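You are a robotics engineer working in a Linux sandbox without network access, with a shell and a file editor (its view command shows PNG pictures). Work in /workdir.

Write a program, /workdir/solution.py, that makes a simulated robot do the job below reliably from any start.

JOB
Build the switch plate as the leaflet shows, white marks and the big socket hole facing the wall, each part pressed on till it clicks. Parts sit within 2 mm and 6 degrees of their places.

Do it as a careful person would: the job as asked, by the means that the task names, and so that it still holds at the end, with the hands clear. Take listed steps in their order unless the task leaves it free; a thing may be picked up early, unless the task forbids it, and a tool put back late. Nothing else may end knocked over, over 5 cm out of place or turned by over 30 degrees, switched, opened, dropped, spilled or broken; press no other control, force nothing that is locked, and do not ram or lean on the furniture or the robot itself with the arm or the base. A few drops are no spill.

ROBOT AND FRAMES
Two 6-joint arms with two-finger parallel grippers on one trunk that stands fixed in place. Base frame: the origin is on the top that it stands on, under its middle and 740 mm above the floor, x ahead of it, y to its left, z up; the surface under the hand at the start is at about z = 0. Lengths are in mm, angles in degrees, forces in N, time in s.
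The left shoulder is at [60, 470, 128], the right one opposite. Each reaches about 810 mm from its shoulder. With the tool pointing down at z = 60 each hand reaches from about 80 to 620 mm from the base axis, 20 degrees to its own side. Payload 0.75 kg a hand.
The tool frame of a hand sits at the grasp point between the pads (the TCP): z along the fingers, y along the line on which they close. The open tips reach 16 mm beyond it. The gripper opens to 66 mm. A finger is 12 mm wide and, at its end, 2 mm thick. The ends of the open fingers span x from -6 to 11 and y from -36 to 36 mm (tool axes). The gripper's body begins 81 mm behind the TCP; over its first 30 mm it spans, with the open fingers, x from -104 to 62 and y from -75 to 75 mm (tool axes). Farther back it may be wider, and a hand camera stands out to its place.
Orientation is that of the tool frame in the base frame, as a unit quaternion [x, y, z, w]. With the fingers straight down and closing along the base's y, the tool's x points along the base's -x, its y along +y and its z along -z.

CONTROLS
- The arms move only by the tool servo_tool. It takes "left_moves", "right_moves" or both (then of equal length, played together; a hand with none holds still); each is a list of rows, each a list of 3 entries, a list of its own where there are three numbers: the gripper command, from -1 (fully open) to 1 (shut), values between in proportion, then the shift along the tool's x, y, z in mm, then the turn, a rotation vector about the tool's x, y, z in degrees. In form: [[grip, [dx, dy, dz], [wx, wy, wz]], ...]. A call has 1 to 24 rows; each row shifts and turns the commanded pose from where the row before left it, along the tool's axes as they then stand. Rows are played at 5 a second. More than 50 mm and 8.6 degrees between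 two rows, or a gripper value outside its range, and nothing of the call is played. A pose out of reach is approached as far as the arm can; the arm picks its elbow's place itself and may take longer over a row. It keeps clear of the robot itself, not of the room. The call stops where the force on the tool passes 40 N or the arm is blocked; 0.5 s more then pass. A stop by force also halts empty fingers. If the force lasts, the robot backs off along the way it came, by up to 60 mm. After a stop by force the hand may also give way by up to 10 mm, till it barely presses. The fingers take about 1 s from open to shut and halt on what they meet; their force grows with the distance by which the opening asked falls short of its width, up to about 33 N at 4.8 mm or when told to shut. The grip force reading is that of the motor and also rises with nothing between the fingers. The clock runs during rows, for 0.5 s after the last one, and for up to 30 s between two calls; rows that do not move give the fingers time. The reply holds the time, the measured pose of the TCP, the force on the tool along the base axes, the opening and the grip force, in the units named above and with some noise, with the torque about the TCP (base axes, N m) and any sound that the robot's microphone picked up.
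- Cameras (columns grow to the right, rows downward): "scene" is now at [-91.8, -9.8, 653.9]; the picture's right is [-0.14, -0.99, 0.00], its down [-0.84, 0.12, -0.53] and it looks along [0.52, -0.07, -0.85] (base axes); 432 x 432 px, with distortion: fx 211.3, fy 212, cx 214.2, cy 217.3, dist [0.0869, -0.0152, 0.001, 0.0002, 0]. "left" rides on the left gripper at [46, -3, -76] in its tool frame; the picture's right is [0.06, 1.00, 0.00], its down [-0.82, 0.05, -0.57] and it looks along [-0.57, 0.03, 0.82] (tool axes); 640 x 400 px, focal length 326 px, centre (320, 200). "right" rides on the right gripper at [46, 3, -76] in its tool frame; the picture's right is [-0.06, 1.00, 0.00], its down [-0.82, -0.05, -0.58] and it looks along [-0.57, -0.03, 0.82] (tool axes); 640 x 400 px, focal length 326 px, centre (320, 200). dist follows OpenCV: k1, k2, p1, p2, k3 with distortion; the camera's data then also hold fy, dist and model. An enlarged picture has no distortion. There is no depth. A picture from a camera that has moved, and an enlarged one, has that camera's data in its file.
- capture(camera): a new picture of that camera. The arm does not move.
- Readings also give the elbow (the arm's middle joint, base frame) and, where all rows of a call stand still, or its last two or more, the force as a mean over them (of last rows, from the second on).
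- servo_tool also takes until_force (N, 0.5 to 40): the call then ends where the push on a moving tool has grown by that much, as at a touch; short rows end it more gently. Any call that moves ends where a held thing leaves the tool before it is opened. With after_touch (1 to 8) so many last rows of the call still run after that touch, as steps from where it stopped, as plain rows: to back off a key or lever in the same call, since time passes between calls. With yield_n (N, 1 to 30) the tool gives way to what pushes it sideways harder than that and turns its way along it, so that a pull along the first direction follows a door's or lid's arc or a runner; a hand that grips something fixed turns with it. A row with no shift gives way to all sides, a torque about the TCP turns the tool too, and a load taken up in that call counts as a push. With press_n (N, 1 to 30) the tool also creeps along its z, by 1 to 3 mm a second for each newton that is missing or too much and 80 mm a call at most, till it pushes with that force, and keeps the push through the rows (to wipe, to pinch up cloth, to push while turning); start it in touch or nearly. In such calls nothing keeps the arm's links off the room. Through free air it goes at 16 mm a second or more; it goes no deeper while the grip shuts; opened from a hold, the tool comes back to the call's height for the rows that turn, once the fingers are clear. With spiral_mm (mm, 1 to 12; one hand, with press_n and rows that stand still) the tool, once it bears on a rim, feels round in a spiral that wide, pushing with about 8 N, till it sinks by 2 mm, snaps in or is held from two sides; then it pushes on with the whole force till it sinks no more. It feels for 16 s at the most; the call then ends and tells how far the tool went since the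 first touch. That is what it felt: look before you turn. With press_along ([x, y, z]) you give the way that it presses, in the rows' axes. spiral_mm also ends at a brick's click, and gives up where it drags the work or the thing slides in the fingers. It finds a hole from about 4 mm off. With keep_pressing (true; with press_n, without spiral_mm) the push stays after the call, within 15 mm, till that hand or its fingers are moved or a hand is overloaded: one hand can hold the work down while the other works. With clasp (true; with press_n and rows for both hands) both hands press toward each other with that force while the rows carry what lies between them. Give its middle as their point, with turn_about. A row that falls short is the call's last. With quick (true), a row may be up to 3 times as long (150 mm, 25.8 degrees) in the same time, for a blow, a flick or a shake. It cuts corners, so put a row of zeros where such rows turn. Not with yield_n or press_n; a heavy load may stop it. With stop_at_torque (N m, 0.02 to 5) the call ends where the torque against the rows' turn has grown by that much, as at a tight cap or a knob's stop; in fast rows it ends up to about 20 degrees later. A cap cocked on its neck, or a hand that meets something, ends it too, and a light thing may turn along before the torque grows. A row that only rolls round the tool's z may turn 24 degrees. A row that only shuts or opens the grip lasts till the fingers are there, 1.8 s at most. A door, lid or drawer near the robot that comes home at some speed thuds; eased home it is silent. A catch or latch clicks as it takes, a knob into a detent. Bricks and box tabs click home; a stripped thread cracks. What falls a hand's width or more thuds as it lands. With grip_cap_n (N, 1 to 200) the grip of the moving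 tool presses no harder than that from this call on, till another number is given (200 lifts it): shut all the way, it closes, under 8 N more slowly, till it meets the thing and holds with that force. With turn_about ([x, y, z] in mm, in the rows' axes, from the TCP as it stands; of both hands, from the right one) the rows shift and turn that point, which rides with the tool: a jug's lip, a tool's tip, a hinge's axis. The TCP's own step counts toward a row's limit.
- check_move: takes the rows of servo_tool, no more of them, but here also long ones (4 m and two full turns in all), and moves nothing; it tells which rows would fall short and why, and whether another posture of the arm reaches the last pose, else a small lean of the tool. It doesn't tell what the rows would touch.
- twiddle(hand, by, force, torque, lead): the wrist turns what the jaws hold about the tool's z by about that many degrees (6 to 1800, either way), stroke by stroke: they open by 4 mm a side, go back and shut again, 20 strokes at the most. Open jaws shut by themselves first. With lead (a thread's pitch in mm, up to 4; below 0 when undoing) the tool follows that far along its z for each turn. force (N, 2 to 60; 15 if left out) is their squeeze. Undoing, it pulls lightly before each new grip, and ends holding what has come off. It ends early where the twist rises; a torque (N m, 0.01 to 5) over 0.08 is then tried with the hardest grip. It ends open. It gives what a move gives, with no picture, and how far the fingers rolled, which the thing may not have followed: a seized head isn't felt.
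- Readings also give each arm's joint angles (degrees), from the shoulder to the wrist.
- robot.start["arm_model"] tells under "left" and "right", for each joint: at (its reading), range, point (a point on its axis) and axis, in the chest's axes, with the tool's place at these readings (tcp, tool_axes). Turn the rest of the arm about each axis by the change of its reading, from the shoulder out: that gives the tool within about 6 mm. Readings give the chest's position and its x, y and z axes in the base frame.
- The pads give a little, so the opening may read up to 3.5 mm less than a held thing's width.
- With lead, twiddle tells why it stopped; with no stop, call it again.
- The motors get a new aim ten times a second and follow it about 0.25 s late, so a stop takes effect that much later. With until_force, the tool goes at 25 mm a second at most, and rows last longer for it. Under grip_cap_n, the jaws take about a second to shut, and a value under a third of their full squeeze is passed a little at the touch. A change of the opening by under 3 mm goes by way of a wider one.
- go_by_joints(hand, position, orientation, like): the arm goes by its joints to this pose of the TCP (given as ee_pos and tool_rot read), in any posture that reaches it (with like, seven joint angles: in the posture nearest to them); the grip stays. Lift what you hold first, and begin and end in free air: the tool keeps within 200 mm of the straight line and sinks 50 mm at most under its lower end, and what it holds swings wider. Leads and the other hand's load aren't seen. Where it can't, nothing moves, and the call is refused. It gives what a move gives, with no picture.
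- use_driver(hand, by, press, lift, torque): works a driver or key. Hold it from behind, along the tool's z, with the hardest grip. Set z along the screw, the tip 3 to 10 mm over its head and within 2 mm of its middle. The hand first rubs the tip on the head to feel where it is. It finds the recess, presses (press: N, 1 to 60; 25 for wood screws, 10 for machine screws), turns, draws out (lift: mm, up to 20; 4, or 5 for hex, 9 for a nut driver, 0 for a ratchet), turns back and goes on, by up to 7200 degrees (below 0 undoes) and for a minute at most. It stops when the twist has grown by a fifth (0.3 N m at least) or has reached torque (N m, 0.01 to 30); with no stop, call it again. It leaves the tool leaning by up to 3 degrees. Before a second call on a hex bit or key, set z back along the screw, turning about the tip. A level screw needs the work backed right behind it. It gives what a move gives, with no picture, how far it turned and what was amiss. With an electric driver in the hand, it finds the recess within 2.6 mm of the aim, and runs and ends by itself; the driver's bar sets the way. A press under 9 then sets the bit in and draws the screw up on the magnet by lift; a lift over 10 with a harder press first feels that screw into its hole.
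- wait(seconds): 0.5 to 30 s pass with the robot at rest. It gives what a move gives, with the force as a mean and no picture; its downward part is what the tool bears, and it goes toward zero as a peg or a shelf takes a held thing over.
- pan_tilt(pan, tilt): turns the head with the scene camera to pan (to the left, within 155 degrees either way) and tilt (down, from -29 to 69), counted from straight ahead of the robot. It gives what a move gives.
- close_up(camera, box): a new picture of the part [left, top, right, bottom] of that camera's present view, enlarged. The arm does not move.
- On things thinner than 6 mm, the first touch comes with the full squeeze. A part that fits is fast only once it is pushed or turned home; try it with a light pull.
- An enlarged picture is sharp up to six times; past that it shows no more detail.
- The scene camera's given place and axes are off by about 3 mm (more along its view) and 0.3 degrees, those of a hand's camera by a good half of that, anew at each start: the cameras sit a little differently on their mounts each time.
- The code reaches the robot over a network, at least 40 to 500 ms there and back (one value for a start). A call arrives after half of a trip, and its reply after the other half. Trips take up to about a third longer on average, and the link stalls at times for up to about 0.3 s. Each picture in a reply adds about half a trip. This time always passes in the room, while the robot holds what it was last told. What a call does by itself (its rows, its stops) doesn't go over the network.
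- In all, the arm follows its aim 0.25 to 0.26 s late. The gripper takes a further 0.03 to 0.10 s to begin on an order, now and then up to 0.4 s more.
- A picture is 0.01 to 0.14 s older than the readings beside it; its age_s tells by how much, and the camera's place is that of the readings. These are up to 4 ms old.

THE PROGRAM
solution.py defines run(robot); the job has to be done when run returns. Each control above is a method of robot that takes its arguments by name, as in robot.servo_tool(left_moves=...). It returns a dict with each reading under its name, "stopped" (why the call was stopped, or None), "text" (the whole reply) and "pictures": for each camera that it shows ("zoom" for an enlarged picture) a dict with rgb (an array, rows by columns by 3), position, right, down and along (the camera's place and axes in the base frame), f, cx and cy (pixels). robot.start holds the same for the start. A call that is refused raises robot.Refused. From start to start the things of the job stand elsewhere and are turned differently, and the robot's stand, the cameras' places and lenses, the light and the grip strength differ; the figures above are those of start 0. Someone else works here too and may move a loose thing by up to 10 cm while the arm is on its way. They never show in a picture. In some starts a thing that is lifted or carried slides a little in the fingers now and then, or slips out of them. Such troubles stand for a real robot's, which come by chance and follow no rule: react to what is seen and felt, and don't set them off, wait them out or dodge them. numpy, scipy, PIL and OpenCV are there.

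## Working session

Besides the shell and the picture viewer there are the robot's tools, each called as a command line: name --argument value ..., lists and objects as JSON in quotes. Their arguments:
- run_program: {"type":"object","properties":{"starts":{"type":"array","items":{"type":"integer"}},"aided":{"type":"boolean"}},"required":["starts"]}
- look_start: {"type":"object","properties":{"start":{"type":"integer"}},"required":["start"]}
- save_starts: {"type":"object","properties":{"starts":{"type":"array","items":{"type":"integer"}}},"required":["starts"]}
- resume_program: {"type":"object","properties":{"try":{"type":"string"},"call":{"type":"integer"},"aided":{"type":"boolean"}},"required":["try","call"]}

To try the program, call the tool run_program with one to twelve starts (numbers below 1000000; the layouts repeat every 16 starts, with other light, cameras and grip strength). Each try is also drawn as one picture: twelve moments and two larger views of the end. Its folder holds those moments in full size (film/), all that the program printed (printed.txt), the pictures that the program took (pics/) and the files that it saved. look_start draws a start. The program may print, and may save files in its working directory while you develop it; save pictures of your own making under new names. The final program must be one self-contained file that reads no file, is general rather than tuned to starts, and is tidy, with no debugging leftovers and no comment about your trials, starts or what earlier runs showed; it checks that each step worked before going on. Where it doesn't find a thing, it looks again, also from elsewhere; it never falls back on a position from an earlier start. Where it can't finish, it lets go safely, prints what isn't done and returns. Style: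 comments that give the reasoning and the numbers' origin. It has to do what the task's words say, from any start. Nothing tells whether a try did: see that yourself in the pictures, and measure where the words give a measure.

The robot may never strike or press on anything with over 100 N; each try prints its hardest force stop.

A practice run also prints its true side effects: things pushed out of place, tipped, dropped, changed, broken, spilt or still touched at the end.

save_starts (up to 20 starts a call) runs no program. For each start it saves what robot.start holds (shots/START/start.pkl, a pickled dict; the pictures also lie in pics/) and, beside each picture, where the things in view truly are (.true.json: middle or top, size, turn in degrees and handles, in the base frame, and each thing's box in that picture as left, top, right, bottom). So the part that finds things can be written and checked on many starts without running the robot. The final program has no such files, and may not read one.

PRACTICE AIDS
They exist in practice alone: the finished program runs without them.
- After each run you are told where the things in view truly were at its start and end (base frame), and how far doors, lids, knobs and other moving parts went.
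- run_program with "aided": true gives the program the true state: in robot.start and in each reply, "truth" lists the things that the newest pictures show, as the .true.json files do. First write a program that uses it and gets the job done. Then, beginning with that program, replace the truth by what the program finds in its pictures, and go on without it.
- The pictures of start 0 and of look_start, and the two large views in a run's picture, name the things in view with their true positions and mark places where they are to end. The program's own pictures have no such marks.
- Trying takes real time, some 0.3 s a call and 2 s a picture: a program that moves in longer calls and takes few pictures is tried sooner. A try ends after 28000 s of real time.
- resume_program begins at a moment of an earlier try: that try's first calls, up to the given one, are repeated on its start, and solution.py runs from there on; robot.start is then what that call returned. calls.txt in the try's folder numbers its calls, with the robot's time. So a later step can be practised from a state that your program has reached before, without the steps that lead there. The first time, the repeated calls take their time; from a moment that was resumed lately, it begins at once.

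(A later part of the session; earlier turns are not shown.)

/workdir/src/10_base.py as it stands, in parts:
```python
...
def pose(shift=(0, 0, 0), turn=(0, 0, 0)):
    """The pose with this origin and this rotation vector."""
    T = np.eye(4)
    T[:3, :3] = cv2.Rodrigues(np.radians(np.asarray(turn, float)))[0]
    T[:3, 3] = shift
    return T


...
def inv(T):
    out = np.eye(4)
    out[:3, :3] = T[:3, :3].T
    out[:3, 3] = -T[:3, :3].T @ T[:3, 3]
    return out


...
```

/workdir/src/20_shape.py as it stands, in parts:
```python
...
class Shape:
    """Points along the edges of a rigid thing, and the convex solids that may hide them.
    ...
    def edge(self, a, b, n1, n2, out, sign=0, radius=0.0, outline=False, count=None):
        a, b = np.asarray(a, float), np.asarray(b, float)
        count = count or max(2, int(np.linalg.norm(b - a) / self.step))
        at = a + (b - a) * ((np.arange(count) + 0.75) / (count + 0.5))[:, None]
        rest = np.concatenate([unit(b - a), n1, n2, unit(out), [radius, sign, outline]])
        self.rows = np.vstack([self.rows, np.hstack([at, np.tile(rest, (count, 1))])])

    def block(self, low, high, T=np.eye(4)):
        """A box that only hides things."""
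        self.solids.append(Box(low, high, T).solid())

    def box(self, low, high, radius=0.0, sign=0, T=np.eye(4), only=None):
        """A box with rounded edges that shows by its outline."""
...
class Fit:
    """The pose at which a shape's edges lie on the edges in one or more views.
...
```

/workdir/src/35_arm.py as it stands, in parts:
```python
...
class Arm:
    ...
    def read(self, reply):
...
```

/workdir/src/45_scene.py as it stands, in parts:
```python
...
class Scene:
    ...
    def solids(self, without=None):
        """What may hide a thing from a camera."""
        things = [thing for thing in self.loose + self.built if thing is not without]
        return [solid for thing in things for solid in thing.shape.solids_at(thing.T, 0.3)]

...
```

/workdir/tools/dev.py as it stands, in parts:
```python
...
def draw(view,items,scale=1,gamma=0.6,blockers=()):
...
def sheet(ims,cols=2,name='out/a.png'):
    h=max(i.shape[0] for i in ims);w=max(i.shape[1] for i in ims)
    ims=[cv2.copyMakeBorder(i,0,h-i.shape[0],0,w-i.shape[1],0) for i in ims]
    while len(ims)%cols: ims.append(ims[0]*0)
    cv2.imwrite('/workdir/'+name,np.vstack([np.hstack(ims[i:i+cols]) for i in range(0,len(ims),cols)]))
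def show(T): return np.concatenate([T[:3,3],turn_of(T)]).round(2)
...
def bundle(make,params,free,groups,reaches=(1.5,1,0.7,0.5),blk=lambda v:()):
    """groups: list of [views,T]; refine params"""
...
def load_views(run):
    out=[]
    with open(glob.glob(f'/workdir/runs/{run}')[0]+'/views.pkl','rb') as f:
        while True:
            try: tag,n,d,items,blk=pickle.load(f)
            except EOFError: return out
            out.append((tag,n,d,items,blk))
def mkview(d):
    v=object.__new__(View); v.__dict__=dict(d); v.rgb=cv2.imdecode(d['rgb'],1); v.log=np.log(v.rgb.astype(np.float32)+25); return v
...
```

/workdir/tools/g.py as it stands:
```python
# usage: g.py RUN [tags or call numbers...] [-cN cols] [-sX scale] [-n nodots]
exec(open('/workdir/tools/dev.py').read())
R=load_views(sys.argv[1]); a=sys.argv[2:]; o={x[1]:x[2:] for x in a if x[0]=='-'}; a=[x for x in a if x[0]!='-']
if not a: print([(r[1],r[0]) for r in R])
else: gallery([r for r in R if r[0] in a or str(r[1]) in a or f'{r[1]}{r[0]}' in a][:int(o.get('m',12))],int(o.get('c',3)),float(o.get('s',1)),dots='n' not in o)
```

```bash
cd /workdir && grep -vE "cal |offsets|  sink|sight|survey" runs/017_start0/trace.txt | cut -c1-190
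```

```text
[44] mount [-1.29 -1.32 -1.79 -0.09 -0.04  0.14] 0.94
[47] == relay socket left 0 [ 135.  100.    0.   -0.   -0. -100.]
[72] mount [-1.25  1.    3.04  0.04 -0.05 -0.08] 0.9
[76] == relay socket left 0 [ 135.  100.    0.   -0.   -0. -100.]
[88] at grip [ 0.33  0.37 -0.52  0.03 -0.07 -0.15]
[89] shut 43.2 [ 0.96  0.47 -1.8   0.09  0.05 -0.2 ] 33.2
[91] hold 1 1.0 43.2 [-0.06  0.11 -0.54  0.21  0.12 -0.07] tip [ 0.03 -0.05 14.54]
[95] hold 1 0.96 43.2 [ 0.01  0.01 -5.26  0.01  0.45  0.18] tip [-0.14 -0.06 19.8 ]
[98] down [ 3.56  0.95  2.46  0.41 -0.8  -0.26]
[105] == socket 0
[122] at grip [-0.17  0.   -3.35 -0.   -0.14 -0.03]
[123] shut 43.2 [-0.18 -0.01 -4.35 -0.   -0.11 -0.03] 32.5
[125] hold 1 1.0 43.2 [ 0.58  0.04 -3.27 -0.15 -0.   -0.11] tip [-0.58 -0.09 17.27]
[128] hold 1 0.96 43.2 [ 0.25  0.38 -0.13  0.65 -0.51 -0.07] tip [-0.67 -0.27 17.41]
[128] seat 0.94 46 [ 0.76  0.26 -0.44  0.02 -0.02 -0.07] REL [-0.72  1.02 54.4   0.6  -0.71 -0.25]
[145] hold 1 0.95 43.2 [-0.   -0.02 -0.13 -0.07 -0.07 -0.1 ] tip [-0.64 -0.27 17.55]
[145] seat 0.92 49 [ 0.86  0.38 -0.13  0.01 -0.03 -0.04] REL [ 0.14 -0.28 28.19 -0.87 -1.06 -0.03]
[158] seat 0.73 45 [ 1.43  0.57  0.   -0.02  0.01 -0.06] REL [-1.43 -0.64 16.98  0.02 -0.01  0.06]
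[158] inspect socket 1.0 [-0.34 -0.09  0.45  0.    0.41 -0.14]
[164] regrip [-0.42  0.03 28.79] 43.3
[165]   press 6 [-0.19  0.22 -0.57 -0.12 -0.15  0.07] [-2.4 -5.   3.4]
[166]   >> servo_tool None ['heard: snap']
[166]   press 10 [-0.19 -0.08 -1.67 -0.18 -0.12  0.05] [ 0.   0.5 10.9]
[171] seat 0.8 76 [ 1.18  0.46 -0.3  -0.02  0.19  0.08] REL [-1.11 -0.36  3.07  0.02 -0.19 -0.08]
[171] inspect socket 0.98 [ 0.2  -0.1  -1.02 -0.08  0.04 -0.15]
[171] DONE socket True [ 0.2  -0.1  -1.02 -0.08  0.04 -0.15]
[174] == red switch 0
[186] at grip [ 0.36  0.14  0.12  0.24 -0.22  0.31]
[187] shut 42.6 [ 0.39 -0.15  0.32  0.3  -0.21  0.31] 33.0
[189] hold 1 1.0 42.6 [-0.66 -0.63  0.09 -0.74  0.16  0.15] tip [ 0.62  0.44 13.92]
[192] hold 45 0.84 42.6 [-0.05 -0.2  -0.82 -1.09 -0.79  0.2 ] tip [ 0.87  0.36 14.73]
[192] seat 0.98 141 [ 0.3   0.6   0.05  0.02  0.12 -0.07] REL [ 0.75 -3.61 51.41 -1.61 -1.41  0.2 ]
[209] hold 1 0.87 42.5 [ 0.39 -0.52  1.4  -0.09  0.28 -0.03] tip [ 0.42  0.86 13.34]
[209] seat 0.92 121 [ 0.73  0.63 -0.   -0.13  0.19  0.03] REL [-0.09 -0.58 29.06 -1.1  -1.08 -0.04]
[226] seat 0.92 128 [ 0.97  0.46 -0.23 -0.19  0.18 -0.01] REL [-0.95 -0.45 17.12  0.19 -0.18  0.01]
[226] inspect red switch 0.84 [-0.17 -0.19 15.87 -0.41 -0.06 -0.47]
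[234] regrip [ 0.17  0.58 26.83] 43.3
[235]   press 6 [-0.2   0.01 -0.5   0.01 -0.04  0.04] [6.6 8.3 5. ]
[236]   press 10 [-0.32  0.01 -1.31  0.17 -0.01  0.07] [4.9 7.5 5.1]
[237]   press 14 [-0.33 -0.07 -2.69  0.14 -0.14  0.06] [0.3 1.4 4. ]
[238]   press 18 [-0.54 -0.36 -4.29  0.19 -0.17  0.07] [3.7 4.6 5.6]
[239]   press 22 [-0.85 -0.85 -7.99 -0.08 -0.06  0.14] [2.4 3.3 8.5]
[240]   press 26 [ -0.71  -1.24 -12.6    0.13  -0.08   0.13] [ 3.1  4.6 10.1]
[241]   >> servo_tool None ['heard: snap']
[241]   press 30 [ -0.44  -1.33 -16.01   0.02  -0.01   0.12] [ 6.5  9.  17.7]
[246] seat 0.83 128 [ 0.96  0.26 -0.25 -0.18  0.13  0.03] REL [-0.92 -0.19  3.17  0.18 -0.13 -0.03]
[246] inspect red switch 0.84 [ 0.64 -0.34  1.38  0.26  0.93  0.14]
[246] DONE red switch True [ 0.64 -0.34  1.38  0.26  0.93  0.14]
[249] == blue switch 0
[263] at grip [-0.39 -0.54 -0.41  0.18 -0.3   0.  ]
[264] shut 43.2 [-0.39 -0.54 -0.41  0.2  -0.28 -0.03] 32.7
[266] hold 1 1.0 43.2 [ 0.42  0.12 -2.21  0.22  0.05 -0.11] tip [-0.43 -0.05 16.21]
[269] hold 1 0.88 43.2 [-0.48  0.08 -4.68 -0.23  0.09  0.03] tip [ 0.01 -0.22 20.89]
[269] seat 0.98 130 [ 0.82  0.24 -0.08 -0.04  0.13  0.06] REL [-2.43  1.18 56.11 -0.05  0.18  0.14]
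[289] hold 1 0.87 43.2 [ 0.26  0.74  0.16  1.49 -0.41 -0.52] tip [-0.09 -0.42 20.75]
[289] seat 0.92 115 [ 0.82  0.48  0.08 -0.05  0.15  0.03] REL [-0.07  0.44 27.39  0.7  -1.47 -0.63]
[303] seat 0.92 117 [ 1.1   0.25 -0.11 -0.18  0.21  0.02] REL [-1.08 -0.23 17.06  0.18 -0.21 -0.02]
[303] inspect blue switch 0.92 [-0.26  0.84 16.25  0.26  0.49 -0.35]
[311] regrip [ 0.39 -0.44 26.16] 43.2
[312]   press 6 [-0.11 -0.1  -0.5   0.06 -0.    0.07] [4.9 6.6 2.7]
[313]   press 10 [-0.13 -0.29 -1.7   0.13 -0.07  0.05] [3.4 4.9 5.4]
[314]   press 14 [-0.34 -0.27 -3.49  0.2  -0.18 -0.01] [2.2 2.4 3.5]
[315]   press 18 [-0.37 -0.36 -6.39  0.17 -0.16 -0.02] [3.  3.3 6. ]
[316]   press 22 [-0.2  -0.14 -9.6   0.23 -0.22 -0.03] [-0.2  1.1  9.1]
[317]   press 26 [ -0.13  -0.44 -13.8    0.04  -0.07  -0.06] [ 4.4  5.1 10.5]
[318]   >> servo_tool None ['heard: snap']
[318]   press 30 [ -0.46  -0.61 -17.09   0.05  -0.18   0.01] [ 7.   9.7 25.5]
[323] seat 0.92 129 [ 1.12  0.52 -0.34 -0.16  0.33  0.07] REL [-1.01 -0.46  3.27  0.16 -0.33 -0.07]
[323] inspect blue switch 0.84 [ 0.09 -0.01  1.24  0.58  0.83 -0.04]
[323] DONE blue switch True [ 0.09 -0.01  1.24  0.58  0.83 -0.04]
[326] == regulator 0
[340] at grip [-0.19 -1.22 -0.38  0.17  0.4   0.21]
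[341] shut 43.3 [-0.53 -0.79 -0.34  0.04  0.19  0.19] 32.4
[343] hold 1 0.96 43.3 [ 0.62  0.25 -1.05  0.29  0.26  0.1 ] tip [-0.69 -0.17 15.04]
[346] hold 1 0.88 43.3 [-0.13  0.   -0.24  0.    0.13  0.02] tip [-0.59 -0.17 15.28]
[346] seat 0.96 102 [ 0.73  0.3  -0.01 -0.06  0.18 -0.  ] REL [ 2.6  -3.32 55.11 -0.47 -0.84  0.26]
[365] hold 1 0.91 43.3 [ 0.33  0.26  0.14  0.43 -0.55 -0.15] tip [-0.78 -0.32 15.16]
[365] seat 0.96 110 [ 0.89  0.48  0.09 -0.1   0.19 -0.02] REL [ 0.58 -0.19 28.46 -0.71 -1.6  -0.11]
[379] seat 0.94 119 [ 1.26  0.42 -0.04 -0.12  0.17  0.02] REL [-1.25 -0.42 17.1   0.12 -0.17 -0.02]
[379] inspect regulator 0.95 [-0.53  0.31  0.14  0.49  0.81 -0.03]
[382] regrip [ 0.12 -0.37 28.19] 43.4
[383]   >> servo_tool None ['heard: snap']
[383]   press 6 [-0.22 -0.29 -1.5   0.08 -0.04 -0.04] [6.2 4.7 5.1]
[388] seat 0.85 114 [ 0.74  0.33 -0.27 -0.09  0.2   0.06] REL [-0.67 -0.33  3.34  0.09 -0.2  -0.06]
[388] inspect regulator 1.0 [-0.4   0.11 -0.86  0.35  1.17 -0.04]
[388] DONE regulator True [-0.4   0.11 -0.86  0.35  1.17 -0.04]
[391] == black switch 0
[405] at grip [ 0.56  0.55 -0.15  0.11  0.04 -0.44]
[406] shut 43.2 [ 0.63  0.28 -0.26  0.22 -0.02 -0.57] 33.0
[408] hold 1 1.0 43.2 [-0.59  0.07 -0.71 -0.09  0.05 -0.28] tip [ 0.58 -0.09 14.71]
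[412] hold 1 0.85 43.2 [ 0.01 -0.08 -0.45 -0.53 -0.4   0.2 ] tip [ 0.67 -0.14 15.15]
[412] seat 0.98 143 [ 0.87  0.4  -0.19  0.04  0.17  0.  ] REL [-1.06 -1.27 60.17 -0.5  -0.66  0.71]
[432] hold 45 0.8 43.2 [ 0.1  -0.13 -0.1  -0.23 -0.25  0.09] tip [ 0.64 -0.08 15.26]
[432] seat 0.96 139 [ 1.03  0.33  0.14 -0.03  0.17 -0.04] REL [-0.34 -0.3  28.11 -1.27 -1.36 -0.01]
[446] seat 0.96 130 [ 0.89  0.19  0.04 -0.06  0.17  0.07] REL [-0.88 -0.25 17.12  0.06 -0.17 -0.07]
[446] inspect black switch 0.82 [-0.24  0.54 17.31  1.02  0.53 -1.31]
[454] regrip [ 0.64 -0.01 26.81] 43.2
[455]   press 6 [-0.1  -0.1   0.    0.01 -0.    0.1 ] [3.7 2.1 1.1]
[456]   press 10 [-0.1  -0.1  -0.4   0.02 -0.01  0.1 ] [0.6 0.1 2.2]
[457]   press 14 [-0.42 -0.08 -1.2   0.09 -0.07  0.12] [-1.4 -1.4  1.9]
[458]   press 18 [-0.24 -0.26 -2.89  0.2  -0.21  0.2 ] [5.  6.6 8. ]
[459]   press 22 [-0.26 -0.45 -6.1   0.04 -0.03  0.39] [5.9 6.  7.7]
[460]   press 26 [-0.4  -0.62 -9.2   0.12 -0.15 -0.01] [ 7.6  6.8 12.2]
[461]   press 30 [ -0.25  -0.68 -14.21   0.05  -0.07   0.07] [ 8.6  8.6 13.5]
[466] seat 0.95 164 [ 0.97  0.37 -0.27 -0.06  0.16  0.07] REL [-0.91 -0.42  3.43  0.06 -0.16 -0.07]
[466] inspect black switch 0.75 [ 0.93 -0.08  4.04  0.85  0.2  -0.39]
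[466] DONE black switch False [ 0.93 -0.08  4.04  0.85  0.2  -0.39]
[469] == relay black switch left 0 [ 160.  -50.    0.   -0.   -0. -100.]
[480] at grip [ 0.19 -0.32 -0.37 -0.11 -0.13  0.04]
[481] shut 43.2 [ 0.76  0.01 -0.38 -0.22  0.01 -0.17] 33.3
[483] hold 1 0.99 43.2 [-0.07  0.13 -3.76  0.36  0.34  0.21] tip [-0.04 -0.02 17.76]
[488] hold 1 1.0 43.2 [-0.1   0.06  0.13  0.18 -0.    0.05] tip [ 0.07 -0.02 17.63]
[493] down [ 1.32  0.46  2.32  0.11 -0.48  0.06]
[501] == black switch 0
[515] at grip [-0.37 -0.01  0.02 -0.09  0.2   0.09]
[516] shut 43.2 [-0.27 -0.03  0.12 -0.09  0.23  0.09] 32.8
[518] hold 1 1.0 43.2 [-0.03  0.01 -0.42 -0.16  0.36  0.14] tip [-0.06 -0.05 14.42]
[521] hold 45 0.84 43.2 [ 0.23  0.24 -4.18  0.18 -0.6  -0.23] tip [-0.09 -0.23 18.6 ]
[521] seat 0.99 132 [ 0.86  0.37 -0.34  0.01  0.15  0.06] REL [-1.81  0.24 56.28  0.31 -0.94  0.06]
[541] hold 45 0.82 43.2 [ 0.08  0.23 -0.09  0.41 -0.13 -0.26] tip [-0.13 -0.33 18.69]
[541] seat 0.97 113 [ 0.68  0.44  0.11  0.15  0.26 -0.02] REL [-0.46  0.24 27.78 -0.62 -0.97 -0.38]
[557] seat 0.96 120 [0.81 0.35 0.11 0.01 0.11 0.03] REL [-0.8  -0.4  17.04 -0.01 -0.11 -0.03]
[557] inspect black switch 0.87 [-0.16  0.34 14.95 -0.03 -0.45 -0.4 ]
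[565] regrip [ 0.22  0.01 26.72] 43.2
[566]   press 6 [0. 0. 0. 0. 0. 0.] [-0.3  0.7  0.3]
[567]   press 10 [-0.1  -0.   -0.   -0.    0.01  0.01] [1.5 2.  2. ]
[568]   press 14 [-0.02  0.12 -0.8   0.09 -0.11  0.01] [4.9 5.1 6.4]
[569]   press 18 [-0.13 -0.37 -1.99  0.16 -0.2  -0.02] [6.4 6.5 7.5]
[570]   press 22 [-0.46 -0.44 -4.19  0.2  -0.24  0.09] [7.4 6.4 8.4]
[571]   press 26 [-0.3  -0.53 -7.51  0.23 -0.12  0.06] [ 9.3  8.8 10.3]
[572]   press 30 [-0.34 -0.6  -9.91  0.28 -0.19 -0.05] [ 9.3  7.9 14.3]
[577] seat 0.94 155 [ 0.91  0.33 -0.6   0.01  0.18  0.01] REL [-0.85 -0.35  3.85 -0.01 -0.18 -0.01]
[577] inspect black switch 0.8 [ 0.49 -0.07  6.15 -0.25  0.46 -0.22]
[577] DONE black switch False [ 0.49 -0.07  6.15 -0.25  0.46 -0.22]
[580] == knob 10
[593] at grip [ 0.37  0.45  0.1  -0.09 -0.2   0.14]
[594] shut 25.8 [ 0.33  0.24 -0.7  -0.08 -0.16  0.16] 32.8
[596] hold 1 0.97 25.8 [-1.01 -0.2  -1.31 -0.58 -0.35 -0.61] tip [0.34 0.13 7.26]
[599] hold 45 0.83 25.8 [-1.05  0.17 -1.87  0.57 -5.65 -2.71] tip [2.28 0.14 8.95]
[599] seat 1.0 69 [ 0.79  0.35 -0.24 -0.09  0.14  0.09] REL [-2.16  2.93 35.13  0.56 -5.99 -2.68]
[609] hold 45 0.84 25.8 [-0.65  0.09  0.06  0.29  6.77  0.97] tip [1.87 0.05 9.17]
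[609] seat 0.98 59 [ 0.71  0.3  -0.28 -0.1   0.11  0.15] REL [-0.85 -0.53 15.69 -0.51  6.08  0.82]
[628]   press 6 [-0.29 -0.41 -0.29 -0.15  0.05  0.07] [-1.2 -1.4 -0.4]
[629]   press 10 [-0.21 -0.79 -1.78 -0.12 -0.05  0.09] [-1.2  0.6  1.4]
[630]   press 14 [-0.34 -0.77 -3.27 -0.1  -0.09  0.06] [7.3 7.1 6.8]
[631]   >> servo_tool None ['heard: snap']
[631]   press 18 [-0.2  -0.43 -6.07  0.02 -0.17 -0.07] [ 9.1 11.3  9.9]
[636] seat 1.0 90 [ 0.94  0.17 -0.37 -0.2   0.11  0.04] REL [-0.97 -0.24  3.41  0.2  -0.11 -0.04]
[636] inspect knob 0.65 [-0.54  0.1  -1.19  0.94  1.04  0.03]
[636] DONE knob True [-0.54  0.1  -1.19  0.94  1.04  0.03]
[639] == cover 20
[659] at grip [-1.14 -0.42 -1.02 -0.29  0.26 -0.15]
[660] shut 18.1 [-1.24 -0.42 -0.99 -0.29  0.25 -0.26] 33.8
[662] hold 45 0.82 18.1 [ 6.44  0.24 -1.42  0.42 -0.46 -0.25] tip [ -0.64 -32.5    6.82]
[665] hold 45 0.81 18.1 [-0.45  0.02  0.16 -0.09  0.01  0.04] tip [ -0.22 -32.53   6.61]
[665] seat 0.93 28 [ 0.98  0.25  0.01  0.01  0.01 -0.05] REL [-1.2  -0.95 45.61  0.05  0.08  0.32]
[678] hold 45 0.75 18.1 [-2.88 -0.01  1.33 -2.16  0.52  0.07] tip [  2.58 -32.69   4.07]
[678] seat 0.94 34 [ 0.75  0.06 -0.45 -0.    0.02 -0.03] REL [-3.74  2.09 18.68 -2.25  0.35 -0.07]
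[696] CAUGHT (0, 0)
[699] hold 45 0.74 18.1 [-0.12  0.22  1.43  2.04 -1.3  -0.45] tip [  3.03 -32.78   3.74]
[699] seat 0.87 34 [ 2.15  0.54  1.67  0.06 -0.06 -0.04] REL [-2.53  0.39 24.23  1.73 -1.43 -0.48]
[711] hold 45 0.79 18.1 [ 3.04  0.01  0.32 -0.61  0.25  0.09] tip [ -0.07 -32.83   3.08]
[711] seat 0.94 34 [ 0.84  0.05 -0.46  0.02 -0.01  0.03] REL [ 4.83  0.32 20.24 -0.94 -0.07  0.17]
[730] seat 0.83 10 [ 0.71  0.04 -0.7   0.02 -0.02  0.  ] REL [-0.7  -0.03 13.7  -0.02  0.02 -0.  ]
[730] inspect cover 1.0 [-0.27  0.01  1.63 -0.48 -0.18 -0.17]
[737]   press 6 [-0.81  0.   -0.92  0.04  0.1   0.49] [-0.2 -1.3  0.7]
[738]   press 10 [-1.9  -1.11 -1.92 -0.22  0.33  0.49] [1.7 1.6 4.7]
[739]   >> servo_tool None ['heard: snap']
[739]   press 14 [-2.32 -1.8  -4.72 -0.29  0.39  0.48] [ 1.8  2.1 11.8]
[742] seat 0.92 11 [ 1.03  0.25  0.    0.   -0.02  0.  ] REL [-1.03 -0.25  3.   -0.    0.02 -0.  ]
[742] inspect cover 1.0 [-0.85  0.01  0.35 -0.19 -0.2  -0.13]
[742] DONE cover True [-0.85  0.01  0.35 -0.19 -0.2  -0.13]
```

View /workdir/runs/017_start0/film.png

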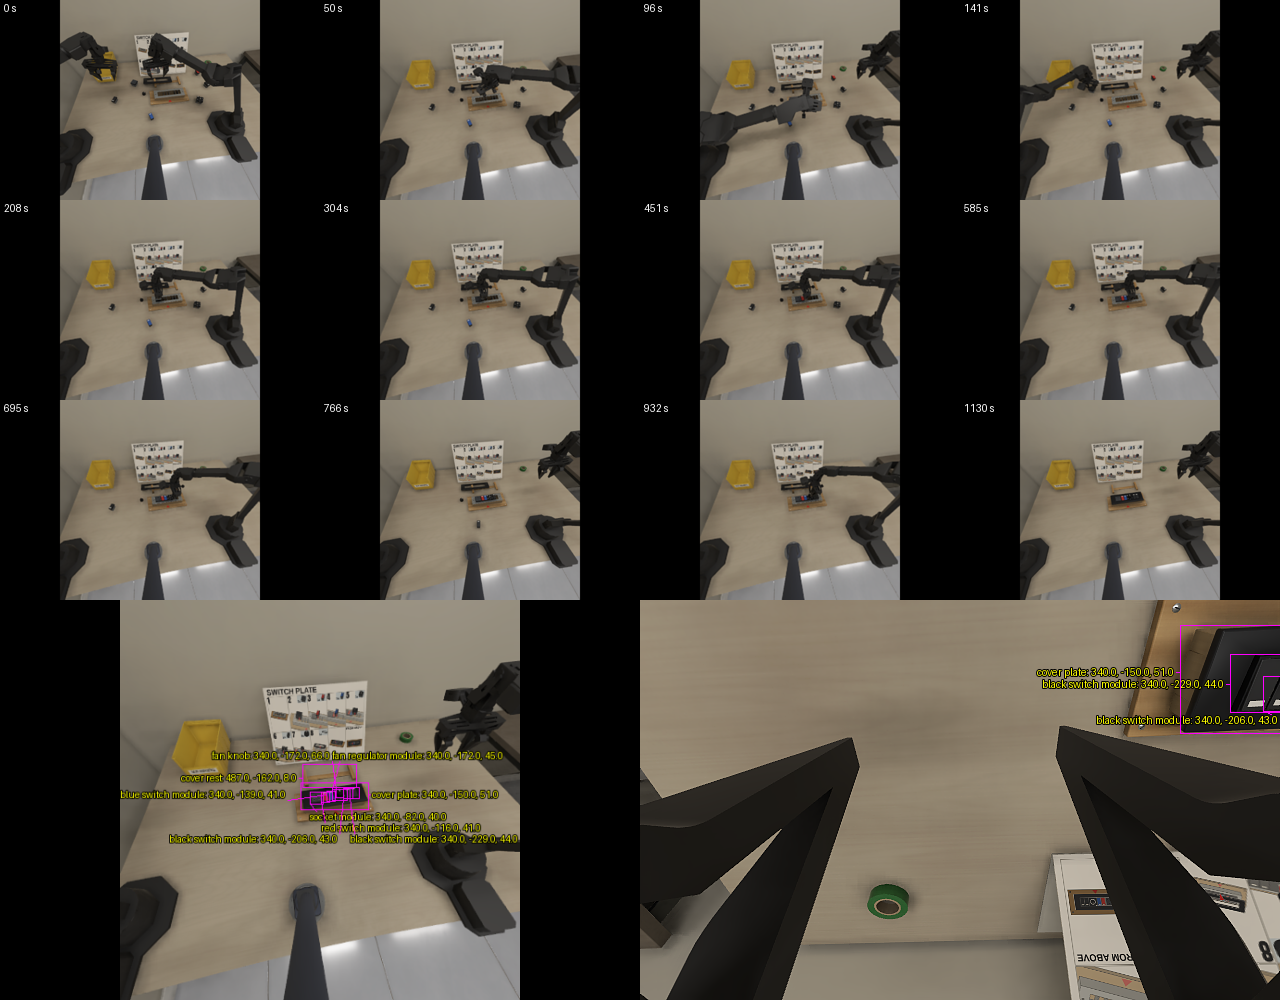

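```bash
cd /workdir
python3 tools/g.py 017_start0 596hold 599hold 609hold 636inspect 662hold 678hold 678seat 730inspect 466inspect -c3
```

```text
(no output)
```

View /workdir/out/a.png

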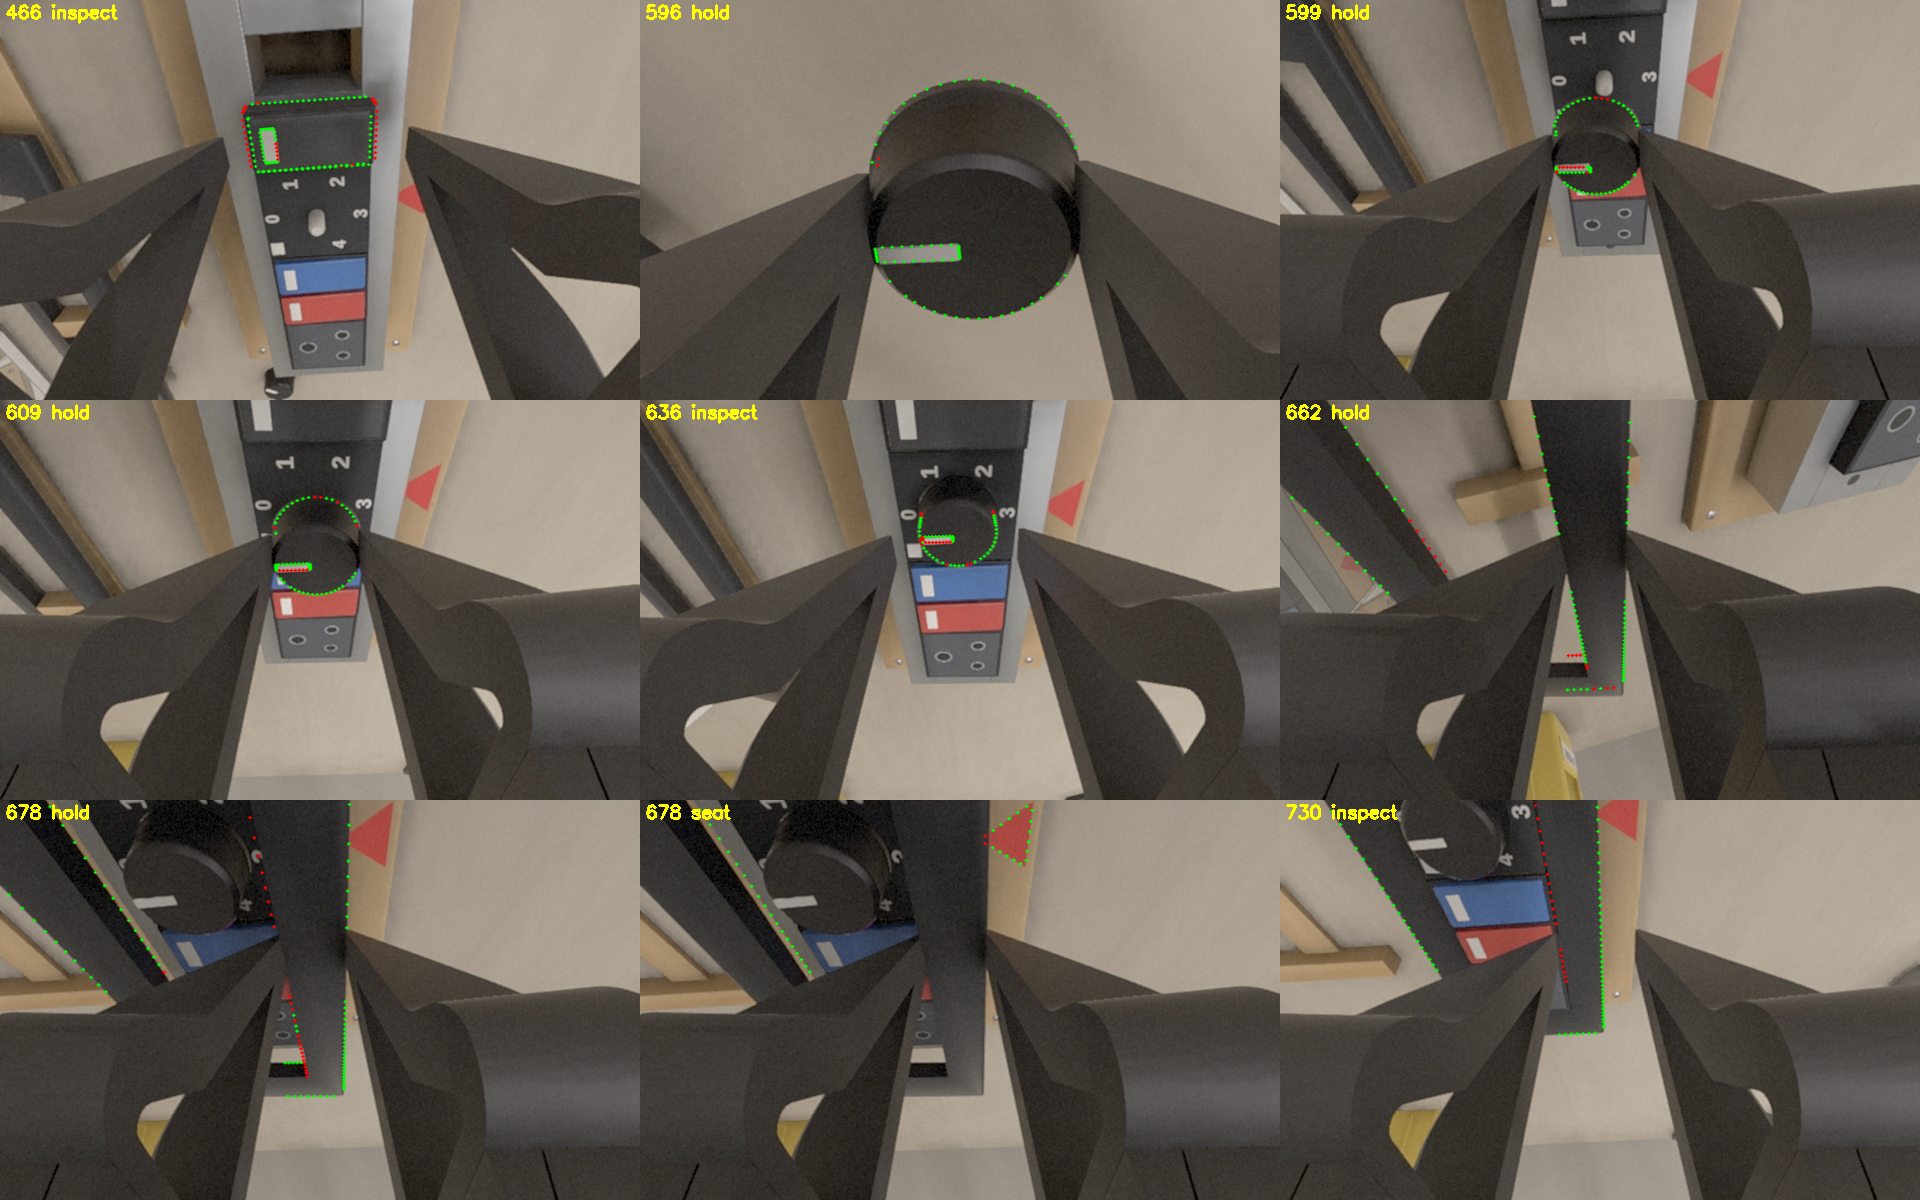

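```bash
cd /workdir && grep -E "sight" runs/017_start0/trace.txt | cut -c1-190; grep -E "^\[(6[6-9]|7[0-2])[0-9]\].*sink" runs/017_start0/trace.txt | awk 'NR%2==0' | cut -c1-120; python3 tools/g.py 017_start0 | tail -c 420;  python3 tools/g.py 017_start0 643 644 645 646 647 648 649 650 651 711hold 742inspect -c2
```

```text
[80] sight socket 0.95 [ 0.24 -2.22  0.06  0.39  0.49 -0.16] [504.18 116.98   0.06] 0.62
[86] sight socket 0.97 [-0.43  0.2  -1.28 -0.23  0.03  0.05] [503.75 117.18  -1.22] 0.54
[109] sight socket 0.96 [ 2.65 -1.36 -0.65  0.11 -0.44 -0.13] [136.52  95.84  -0.65] 0.45
[113] sight socket 0.96 [ 0.1  -0.26 -0.06 -0.08  0.01 -0.05] [136.62  95.58  -0.71] 0.43
[177] sight red switch 0.92 [ 0.75 -2.55 -0.77  0.54 -0.4  -0.5 ] [ 549.63 -450.76   -0.76] 0.67
[182] sight red switch 0.92 [ 0.09  0.08 -0.53 -0.07  0.07 -0.03] [ 549.73 -450.69   -1.3 ] 0.57
[252] sight blue switch 0.95 [ 2.57 -1.54  0.83  0.49 -0.71 -0.57] [181.15   5.36   0.83] 0.87
[254] sight blue switch 0.94 [ 0.03  0.13  0.78 -0.43  0.68  0.17] [181.18   5.48   1.61] 0.07
[329] sight regulator 0.98 [ 0.29 -1.24 -0.97  0.25 -0.04 -0.21] [ 263.04 -367.98   -0.97] 0.26
[331] sight regulator 0.93 [-0.23  0.19  0.62  0.13  0.37  0.01] [ 262.81 -367.79   -0.35] 0.51
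[394] sight black switch 0.94 [ 0.42  0.34 -0.92  0.24 -0.39 -0.08] [ 399.51 -475.83   -0.92] 0.46
[396] sight black switch 0.96 [-0.03  0.   -0.21 -0.11  0.15 -0.04] [ 399.47 -475.83   -1.12] 0.27
[472] sight black switch 1.0 [-1.52 -3.59  1.1   0.29  0.69 -0.16] [350.79 261.67   1.1 ] 0.75
[474] sight black switch 1.0 [ 0.15 -0.31  0.02  0.07 -0.04 -0.02] [350.94 261.36   1.12] 0.75
[504] sight black switch 0.92 [ 2.02 -1.05  0.05  0.18 -0.32 -0.44] [160.03 -52.7    0.05] 0.37
[506] sight black switch 0.96 [-0.25 -0.08 -0.15 -0.01  0.03  0.09] [159.78 -52.79  -0.1 ] 0.34
[583] sight knob 0.81 [-1.67 -4.52  3.42  0.34 -1.21  2.31] [391.27  42.96   3.42] 1.25
[585] sight knob 0.85 [-0.28  0.01 -1.23 -0.68  0.87 -0.06] [390.99  42.97   2.19] 0.46
[642] sight cover 0.72 [ 1.65 -1.52 -4.12 -0.29  0.72 -0.31] [514.81 -82.14   8.05] 14.39
[650] sight cover 0.78 [ 0.2   2.39 -0.71 -0.16 -1.82  0.03] [515.   -79.75   7.34] 12.56
[667]   sink [-0.08 -0.04 29.32  0.14 -0.04  0.13] 0.58 3.0
[669]   sink [ 0.22 -0.79 27.98 -0.25 -0.19 -0.06] 0.75 -1.13
[671]   sink [-0.2   0.56 26.33 -0.01 -0.14  0.04] 0.83 3.76
[673]   sink [-0.36 -1.11 23.81 -0.48 -0.04  0.16] 0.79 0.84
[675]   sink [-1.6   1.64 22.37  0.06  0.18 -0.15] 0.84 3.92
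[677]   sink [-1.09  1.92 16.9  -0.1  -0.16 -0.12] 0.53 3.63
[679]   sink [-3.86  2.59 14.28 -0.99  0.3  -0.03] 0.36 6.05
[681]   sink [-4.12  2.52 13.75 -0.08  0.35 -0.23] 0.65 14.28
[683]   sink [-4.14  2.76 13.46  0.08  0.44 -0.31] 0.84 15.67
[685]   sink [-4.01  2.69 13.36  0.22  0.51 -0.26] 0.92 14.51
[687]   sink [-3.76  2.26 13.12  0.15  0.63 -0.42] 1.0 12.95
[689]   sink [-3.57  2.28 13.05  0.2   0.56 -0.35] 1.18 10.48
[691]   sink [-3.36  2.08 12.95  0.19  0.55 -0.36] 1.21 12.54
[693]   sink [-3.16  1.99 12.88  0.23  0.57 -0.39] 1.6 15.73
[695]   sink [-3.2   1.83 12.79  0.12  0.62 -0.33] 1.92 13.03
[700]   sink [ 0.24 -0.87 24.48 -0.07 -0.49  0.27] 0.4 -4.0
[702]   sink [-0.63  0.96 24.74  0.18 -0.08  0.03] 0.51 3.57
[704]   sink [-0.62  0.38 24.14  0.03 -0.03  0.01] 0.49 1.63
[706]   sink [ 0.3  -0.12 22.9  -0.18 -0.05  0.05] 0.62 2.77
[708]   sink [-0.07  0.27 21.75 -0.1   0.01  0.09] 0.8 3.25
[710]   sink [ 0.5  -0.17 17.78 -0.37 -0.27  0.15] 0.69 3.09
[712]   sink [ 2.52 -0.12 20.91 -0.58 -0.13  0.08] 0.38 -1.49
[714]   sink [ 0.57  0.4  21.41 -0.03 -0.17 -0.17] 0.53 0.58
[716]   sink [ 0.64  0.6  20.92 -0.02 -0.21 -0.1 ] 0.79 3.0
[718]   sink [ 0.35 -0.   17.69 -0.36 -0.13 -0.14] 0.76 1.38
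[720]   sink [ 0.28 -0.1  14.81 -0.19 -0.23  0.16] 0.82 4.23
[722]   sink [ 0.4  -0.29 13.92 -0.19 -0.42  0.22] 1.05 6.48
[724]   sink [ 0.41 -0.29 12.95 -0.16 -0.47  0.22] 0.95 4.7
[726]   sink [ 0.24 -0.16 10.88 -0.28 -0.51  0.17] 1.0 7.62
, 'inspect'), (577, 'seat'), (577, 'inspect'), (583, 'sight'), (585, 'sight'), (596, 'hold'), (599, 'hold'), (599, 'seat'), (609, 'hold'), (609, 'seat'), (636, 'seat'), (636, 'inspect'), (642, 'sight'), (650, 'sight'), (662, 'hold'), (665, 'hold'), (665, 'seat'), (678, 'hold'), (678, 'seat'), (699, 'hold'), (699, 'seat'), (711, 'hold'), (711, 'seat'), (730, 'seat'), (730, 'inspect'), (742, 'seat'), (742, 'inspect')]
```

View /workdir/out/a.png

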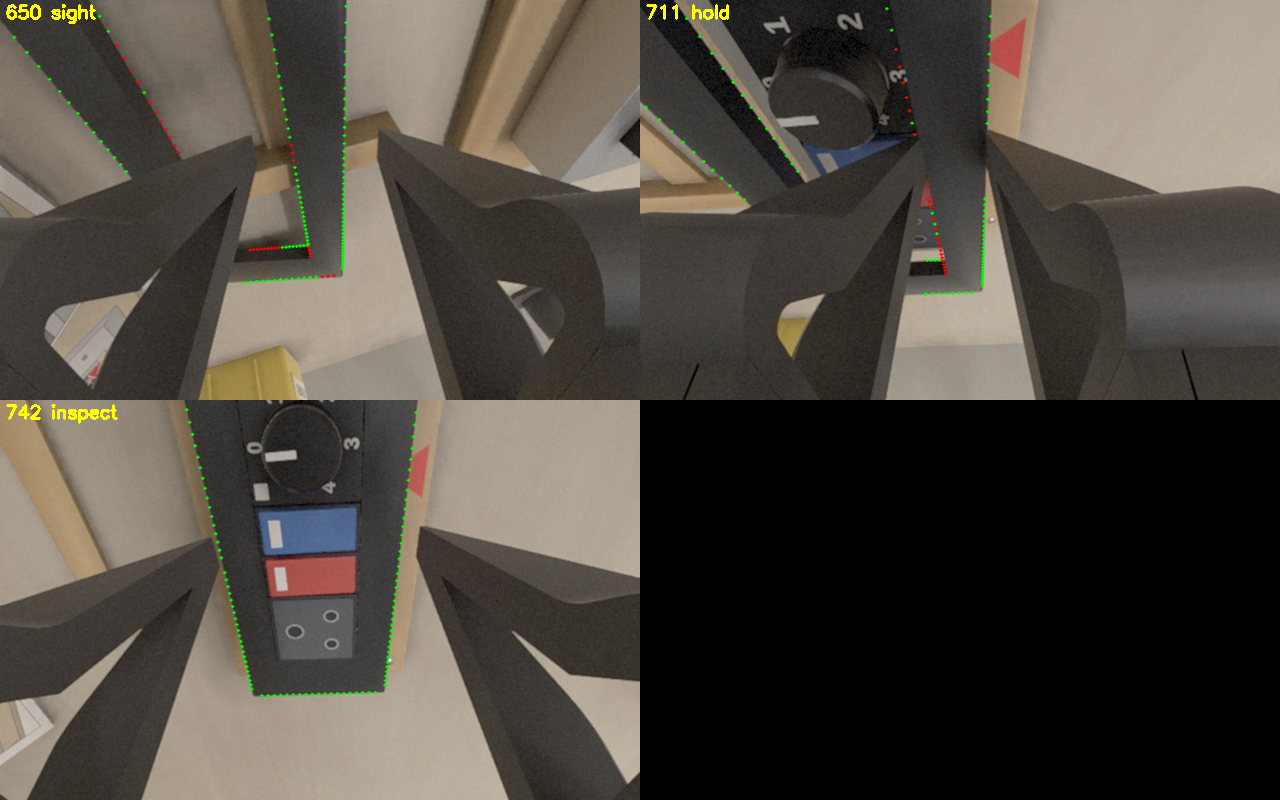

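```bash
cd /workdir && cat > /tmp/c.py <<'E'
exec(open('/workdir/tools/dev.py').read())
R=load_views('017_start0')
def make(L=122.5,W=42,H=9,r=1,l=91,w=22.8,ri=.3):
    shape = Shape(3)
    shape.step=3
    shape.box((-L, -W, 0), (L, W, H), r, 1)
    shape.solids.clear()
    for side in (-1, 1):
        T = pose(turn=(0, 0, 90 - 90 * side))
        shape.block((l+1, -39, 0), (119.5, 39, 8), T)
        shape.block((-119.5, w+1, 0), (119.5, 39, 8), T)
        for z, way in ((ri, -1), (H-ri, 1)):
            shape.edge((side * (l+ri), -21, z), (side * (l+ri), 21, z), (-side, 0, 0), (0, 0, way),(-side, 0, way), 1, ri,outline=True, count=20)
            shape.edge((-89, side * (w+ri), z), (89, side * (w+ri), z), (0, -side, 0), (0, 0, way),(0, -side, way), 1,ri, outline=True,count=50)
    return shape
recs=[r for r in R if r[3] and r[3][0][0]=='cover']
B={}
groups=[]
for tag,n,d,items,blk in recs:
    v=mkview(d); B[id(v)]=blk; T=items[0][1]
    best=max((Fit([v],make(),T@pose((x,0,0),(0,p,0)),[20]*3+[10]*3,(2,1.5,1,.5),blk) for x in(-6,-3,0,3) for p in (-2,0,2)),key=lambda f:f.share)
    groups.append([[v],best.T]); print(n,best.share,show(inv(T)@best.T))
p=dict(L=122.5,W=42,H=9,r=1,l=91,w=22.8,ri=.3)
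p=bundle(make,p,['H','r','l','w','ri','L'],groups,(1,.7,.5),blk=lambda v:B[id(v)])
for g,r in zip(groups,recs): print(r[1],show(inv(r[3][0][1])@g[1]),Fit(g[0],make(**p),g[1],[20]*6,(.5,),r[4]).share)
sheet([draw(g[0][0],[(make(**p),g[1])],blockers=B[id(g[0][0])]) for g in groups],3)
E
python3 /tmp/c.py
```

```text
642 0.7008196721311475 [-2.35  0.01 -1.67  0.03 -0.14  0.01]
650 0.838150289017341 [-0.21  0.05 -0.59 -1.36 -0.05  0.  ]
662 0.8346456692913385 [-7.89  0.03 -0.4  -1.27  0.62  0.01]
665 0.796875 [-7.55  0.02 -0.5  -1.23  0.52 -0.01]
678 0.7086614173228346 [-4.7   0.09 -1.75  0.83 -0.09  0.  ]
699 0.7559055118110236 [-4.32  0.08 -1.26  0.31 -0.3   0.05]
711 0.7301587301587301 [-4.36  0.02 -0.59 -1.04 -0.76  0.06]
730 0.9572649572649573 [ 5.43 -0.1   0.81 -3.54 -0.01  0.03]
742 1.0 [-0.88  0.01 -1.71  0.01 -0.02  0.  ]
H=9.06(0.49) r=3.83(0.53) l=88.31(3.03) w=22.59(0.15) ri=2.18(0.80) L=122.18(3.03) rms 0.28
642 [-0.38 -0.05  0.6   0.1  -0.13 -0.  ] 0.8025210084033614
650 [ 0.58 -0.1   0.03 -1.65  0.26  0.  ] 0.8143712574850299
662 [-6.33 -0.18  0.41 -2.11  0.75  0.01] 0.8387096774193549
665 [-5.86 -0.19  0.3  -1.93  0.7  -0.03] 0.8032786885245902
678 [-3.06 -0.07 -1.19  0.55  0.29 -0.02] 0.7272727272727273
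699 [-2.4  -0.16 -1.08  0.68  0.41 -0.05] 0.7272727272727273
711 [-5.51 -0.16 -1.45  1.2   0.16 -0.03] 0.7049180327868853
730 [ 0.54  0.02  0.68 -0.34 -0.03  0.01] 0.9230769230769231
742 [-0.07 -0.    0.65 -0.01 -0.03  0.  ] 1.0
```

View /workdir/out/a.png

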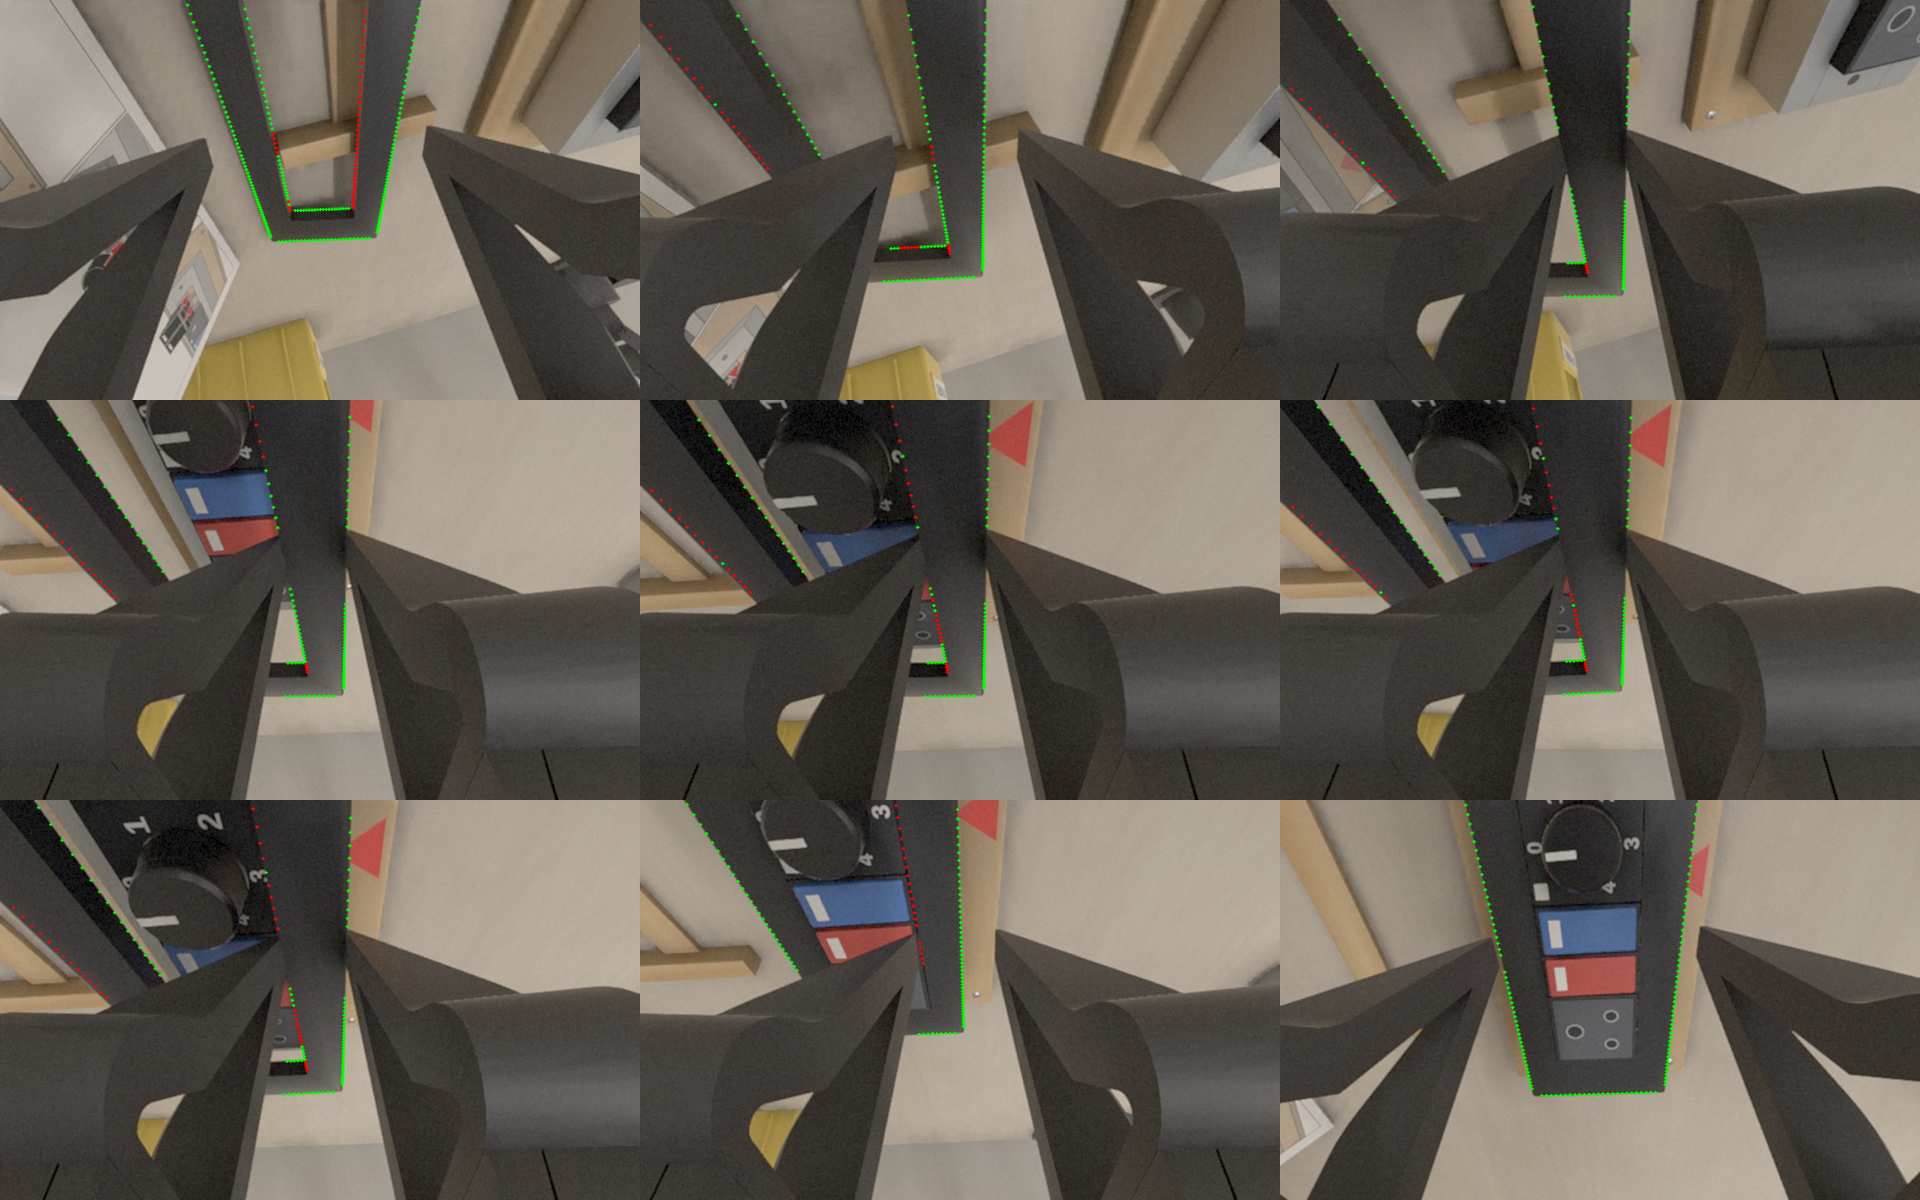

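```bash
cd /workdir && cat > /tmp/c2.py <<'E'
exec(open('/workdir/tools/dev.py').read())
R={r[1]:r for r in load_views('017_start0') if r[3] and r[3][0][0]=='cover'}
ims=[]
for n,(x0,y0,x1,y1) in ((642,(240,150,400,250)),(650,(220,195,380,295)),(662,(0,0,320,200)),(665,(0,30,320,230))):
    v=mkview(R[n][2]); c=v.rgb[y0:y1,x0:x1,::-1]
    c=np.clip(255*(c/110.)**.6,0,255).astype(np.uint8); ims.append(cv2.resize(c,(800,500),interpolation=cv2.INTER_CUBIC))
sheet(ims,2)
E
python3 /tmp/c2.py
```

```text
(no output)
```

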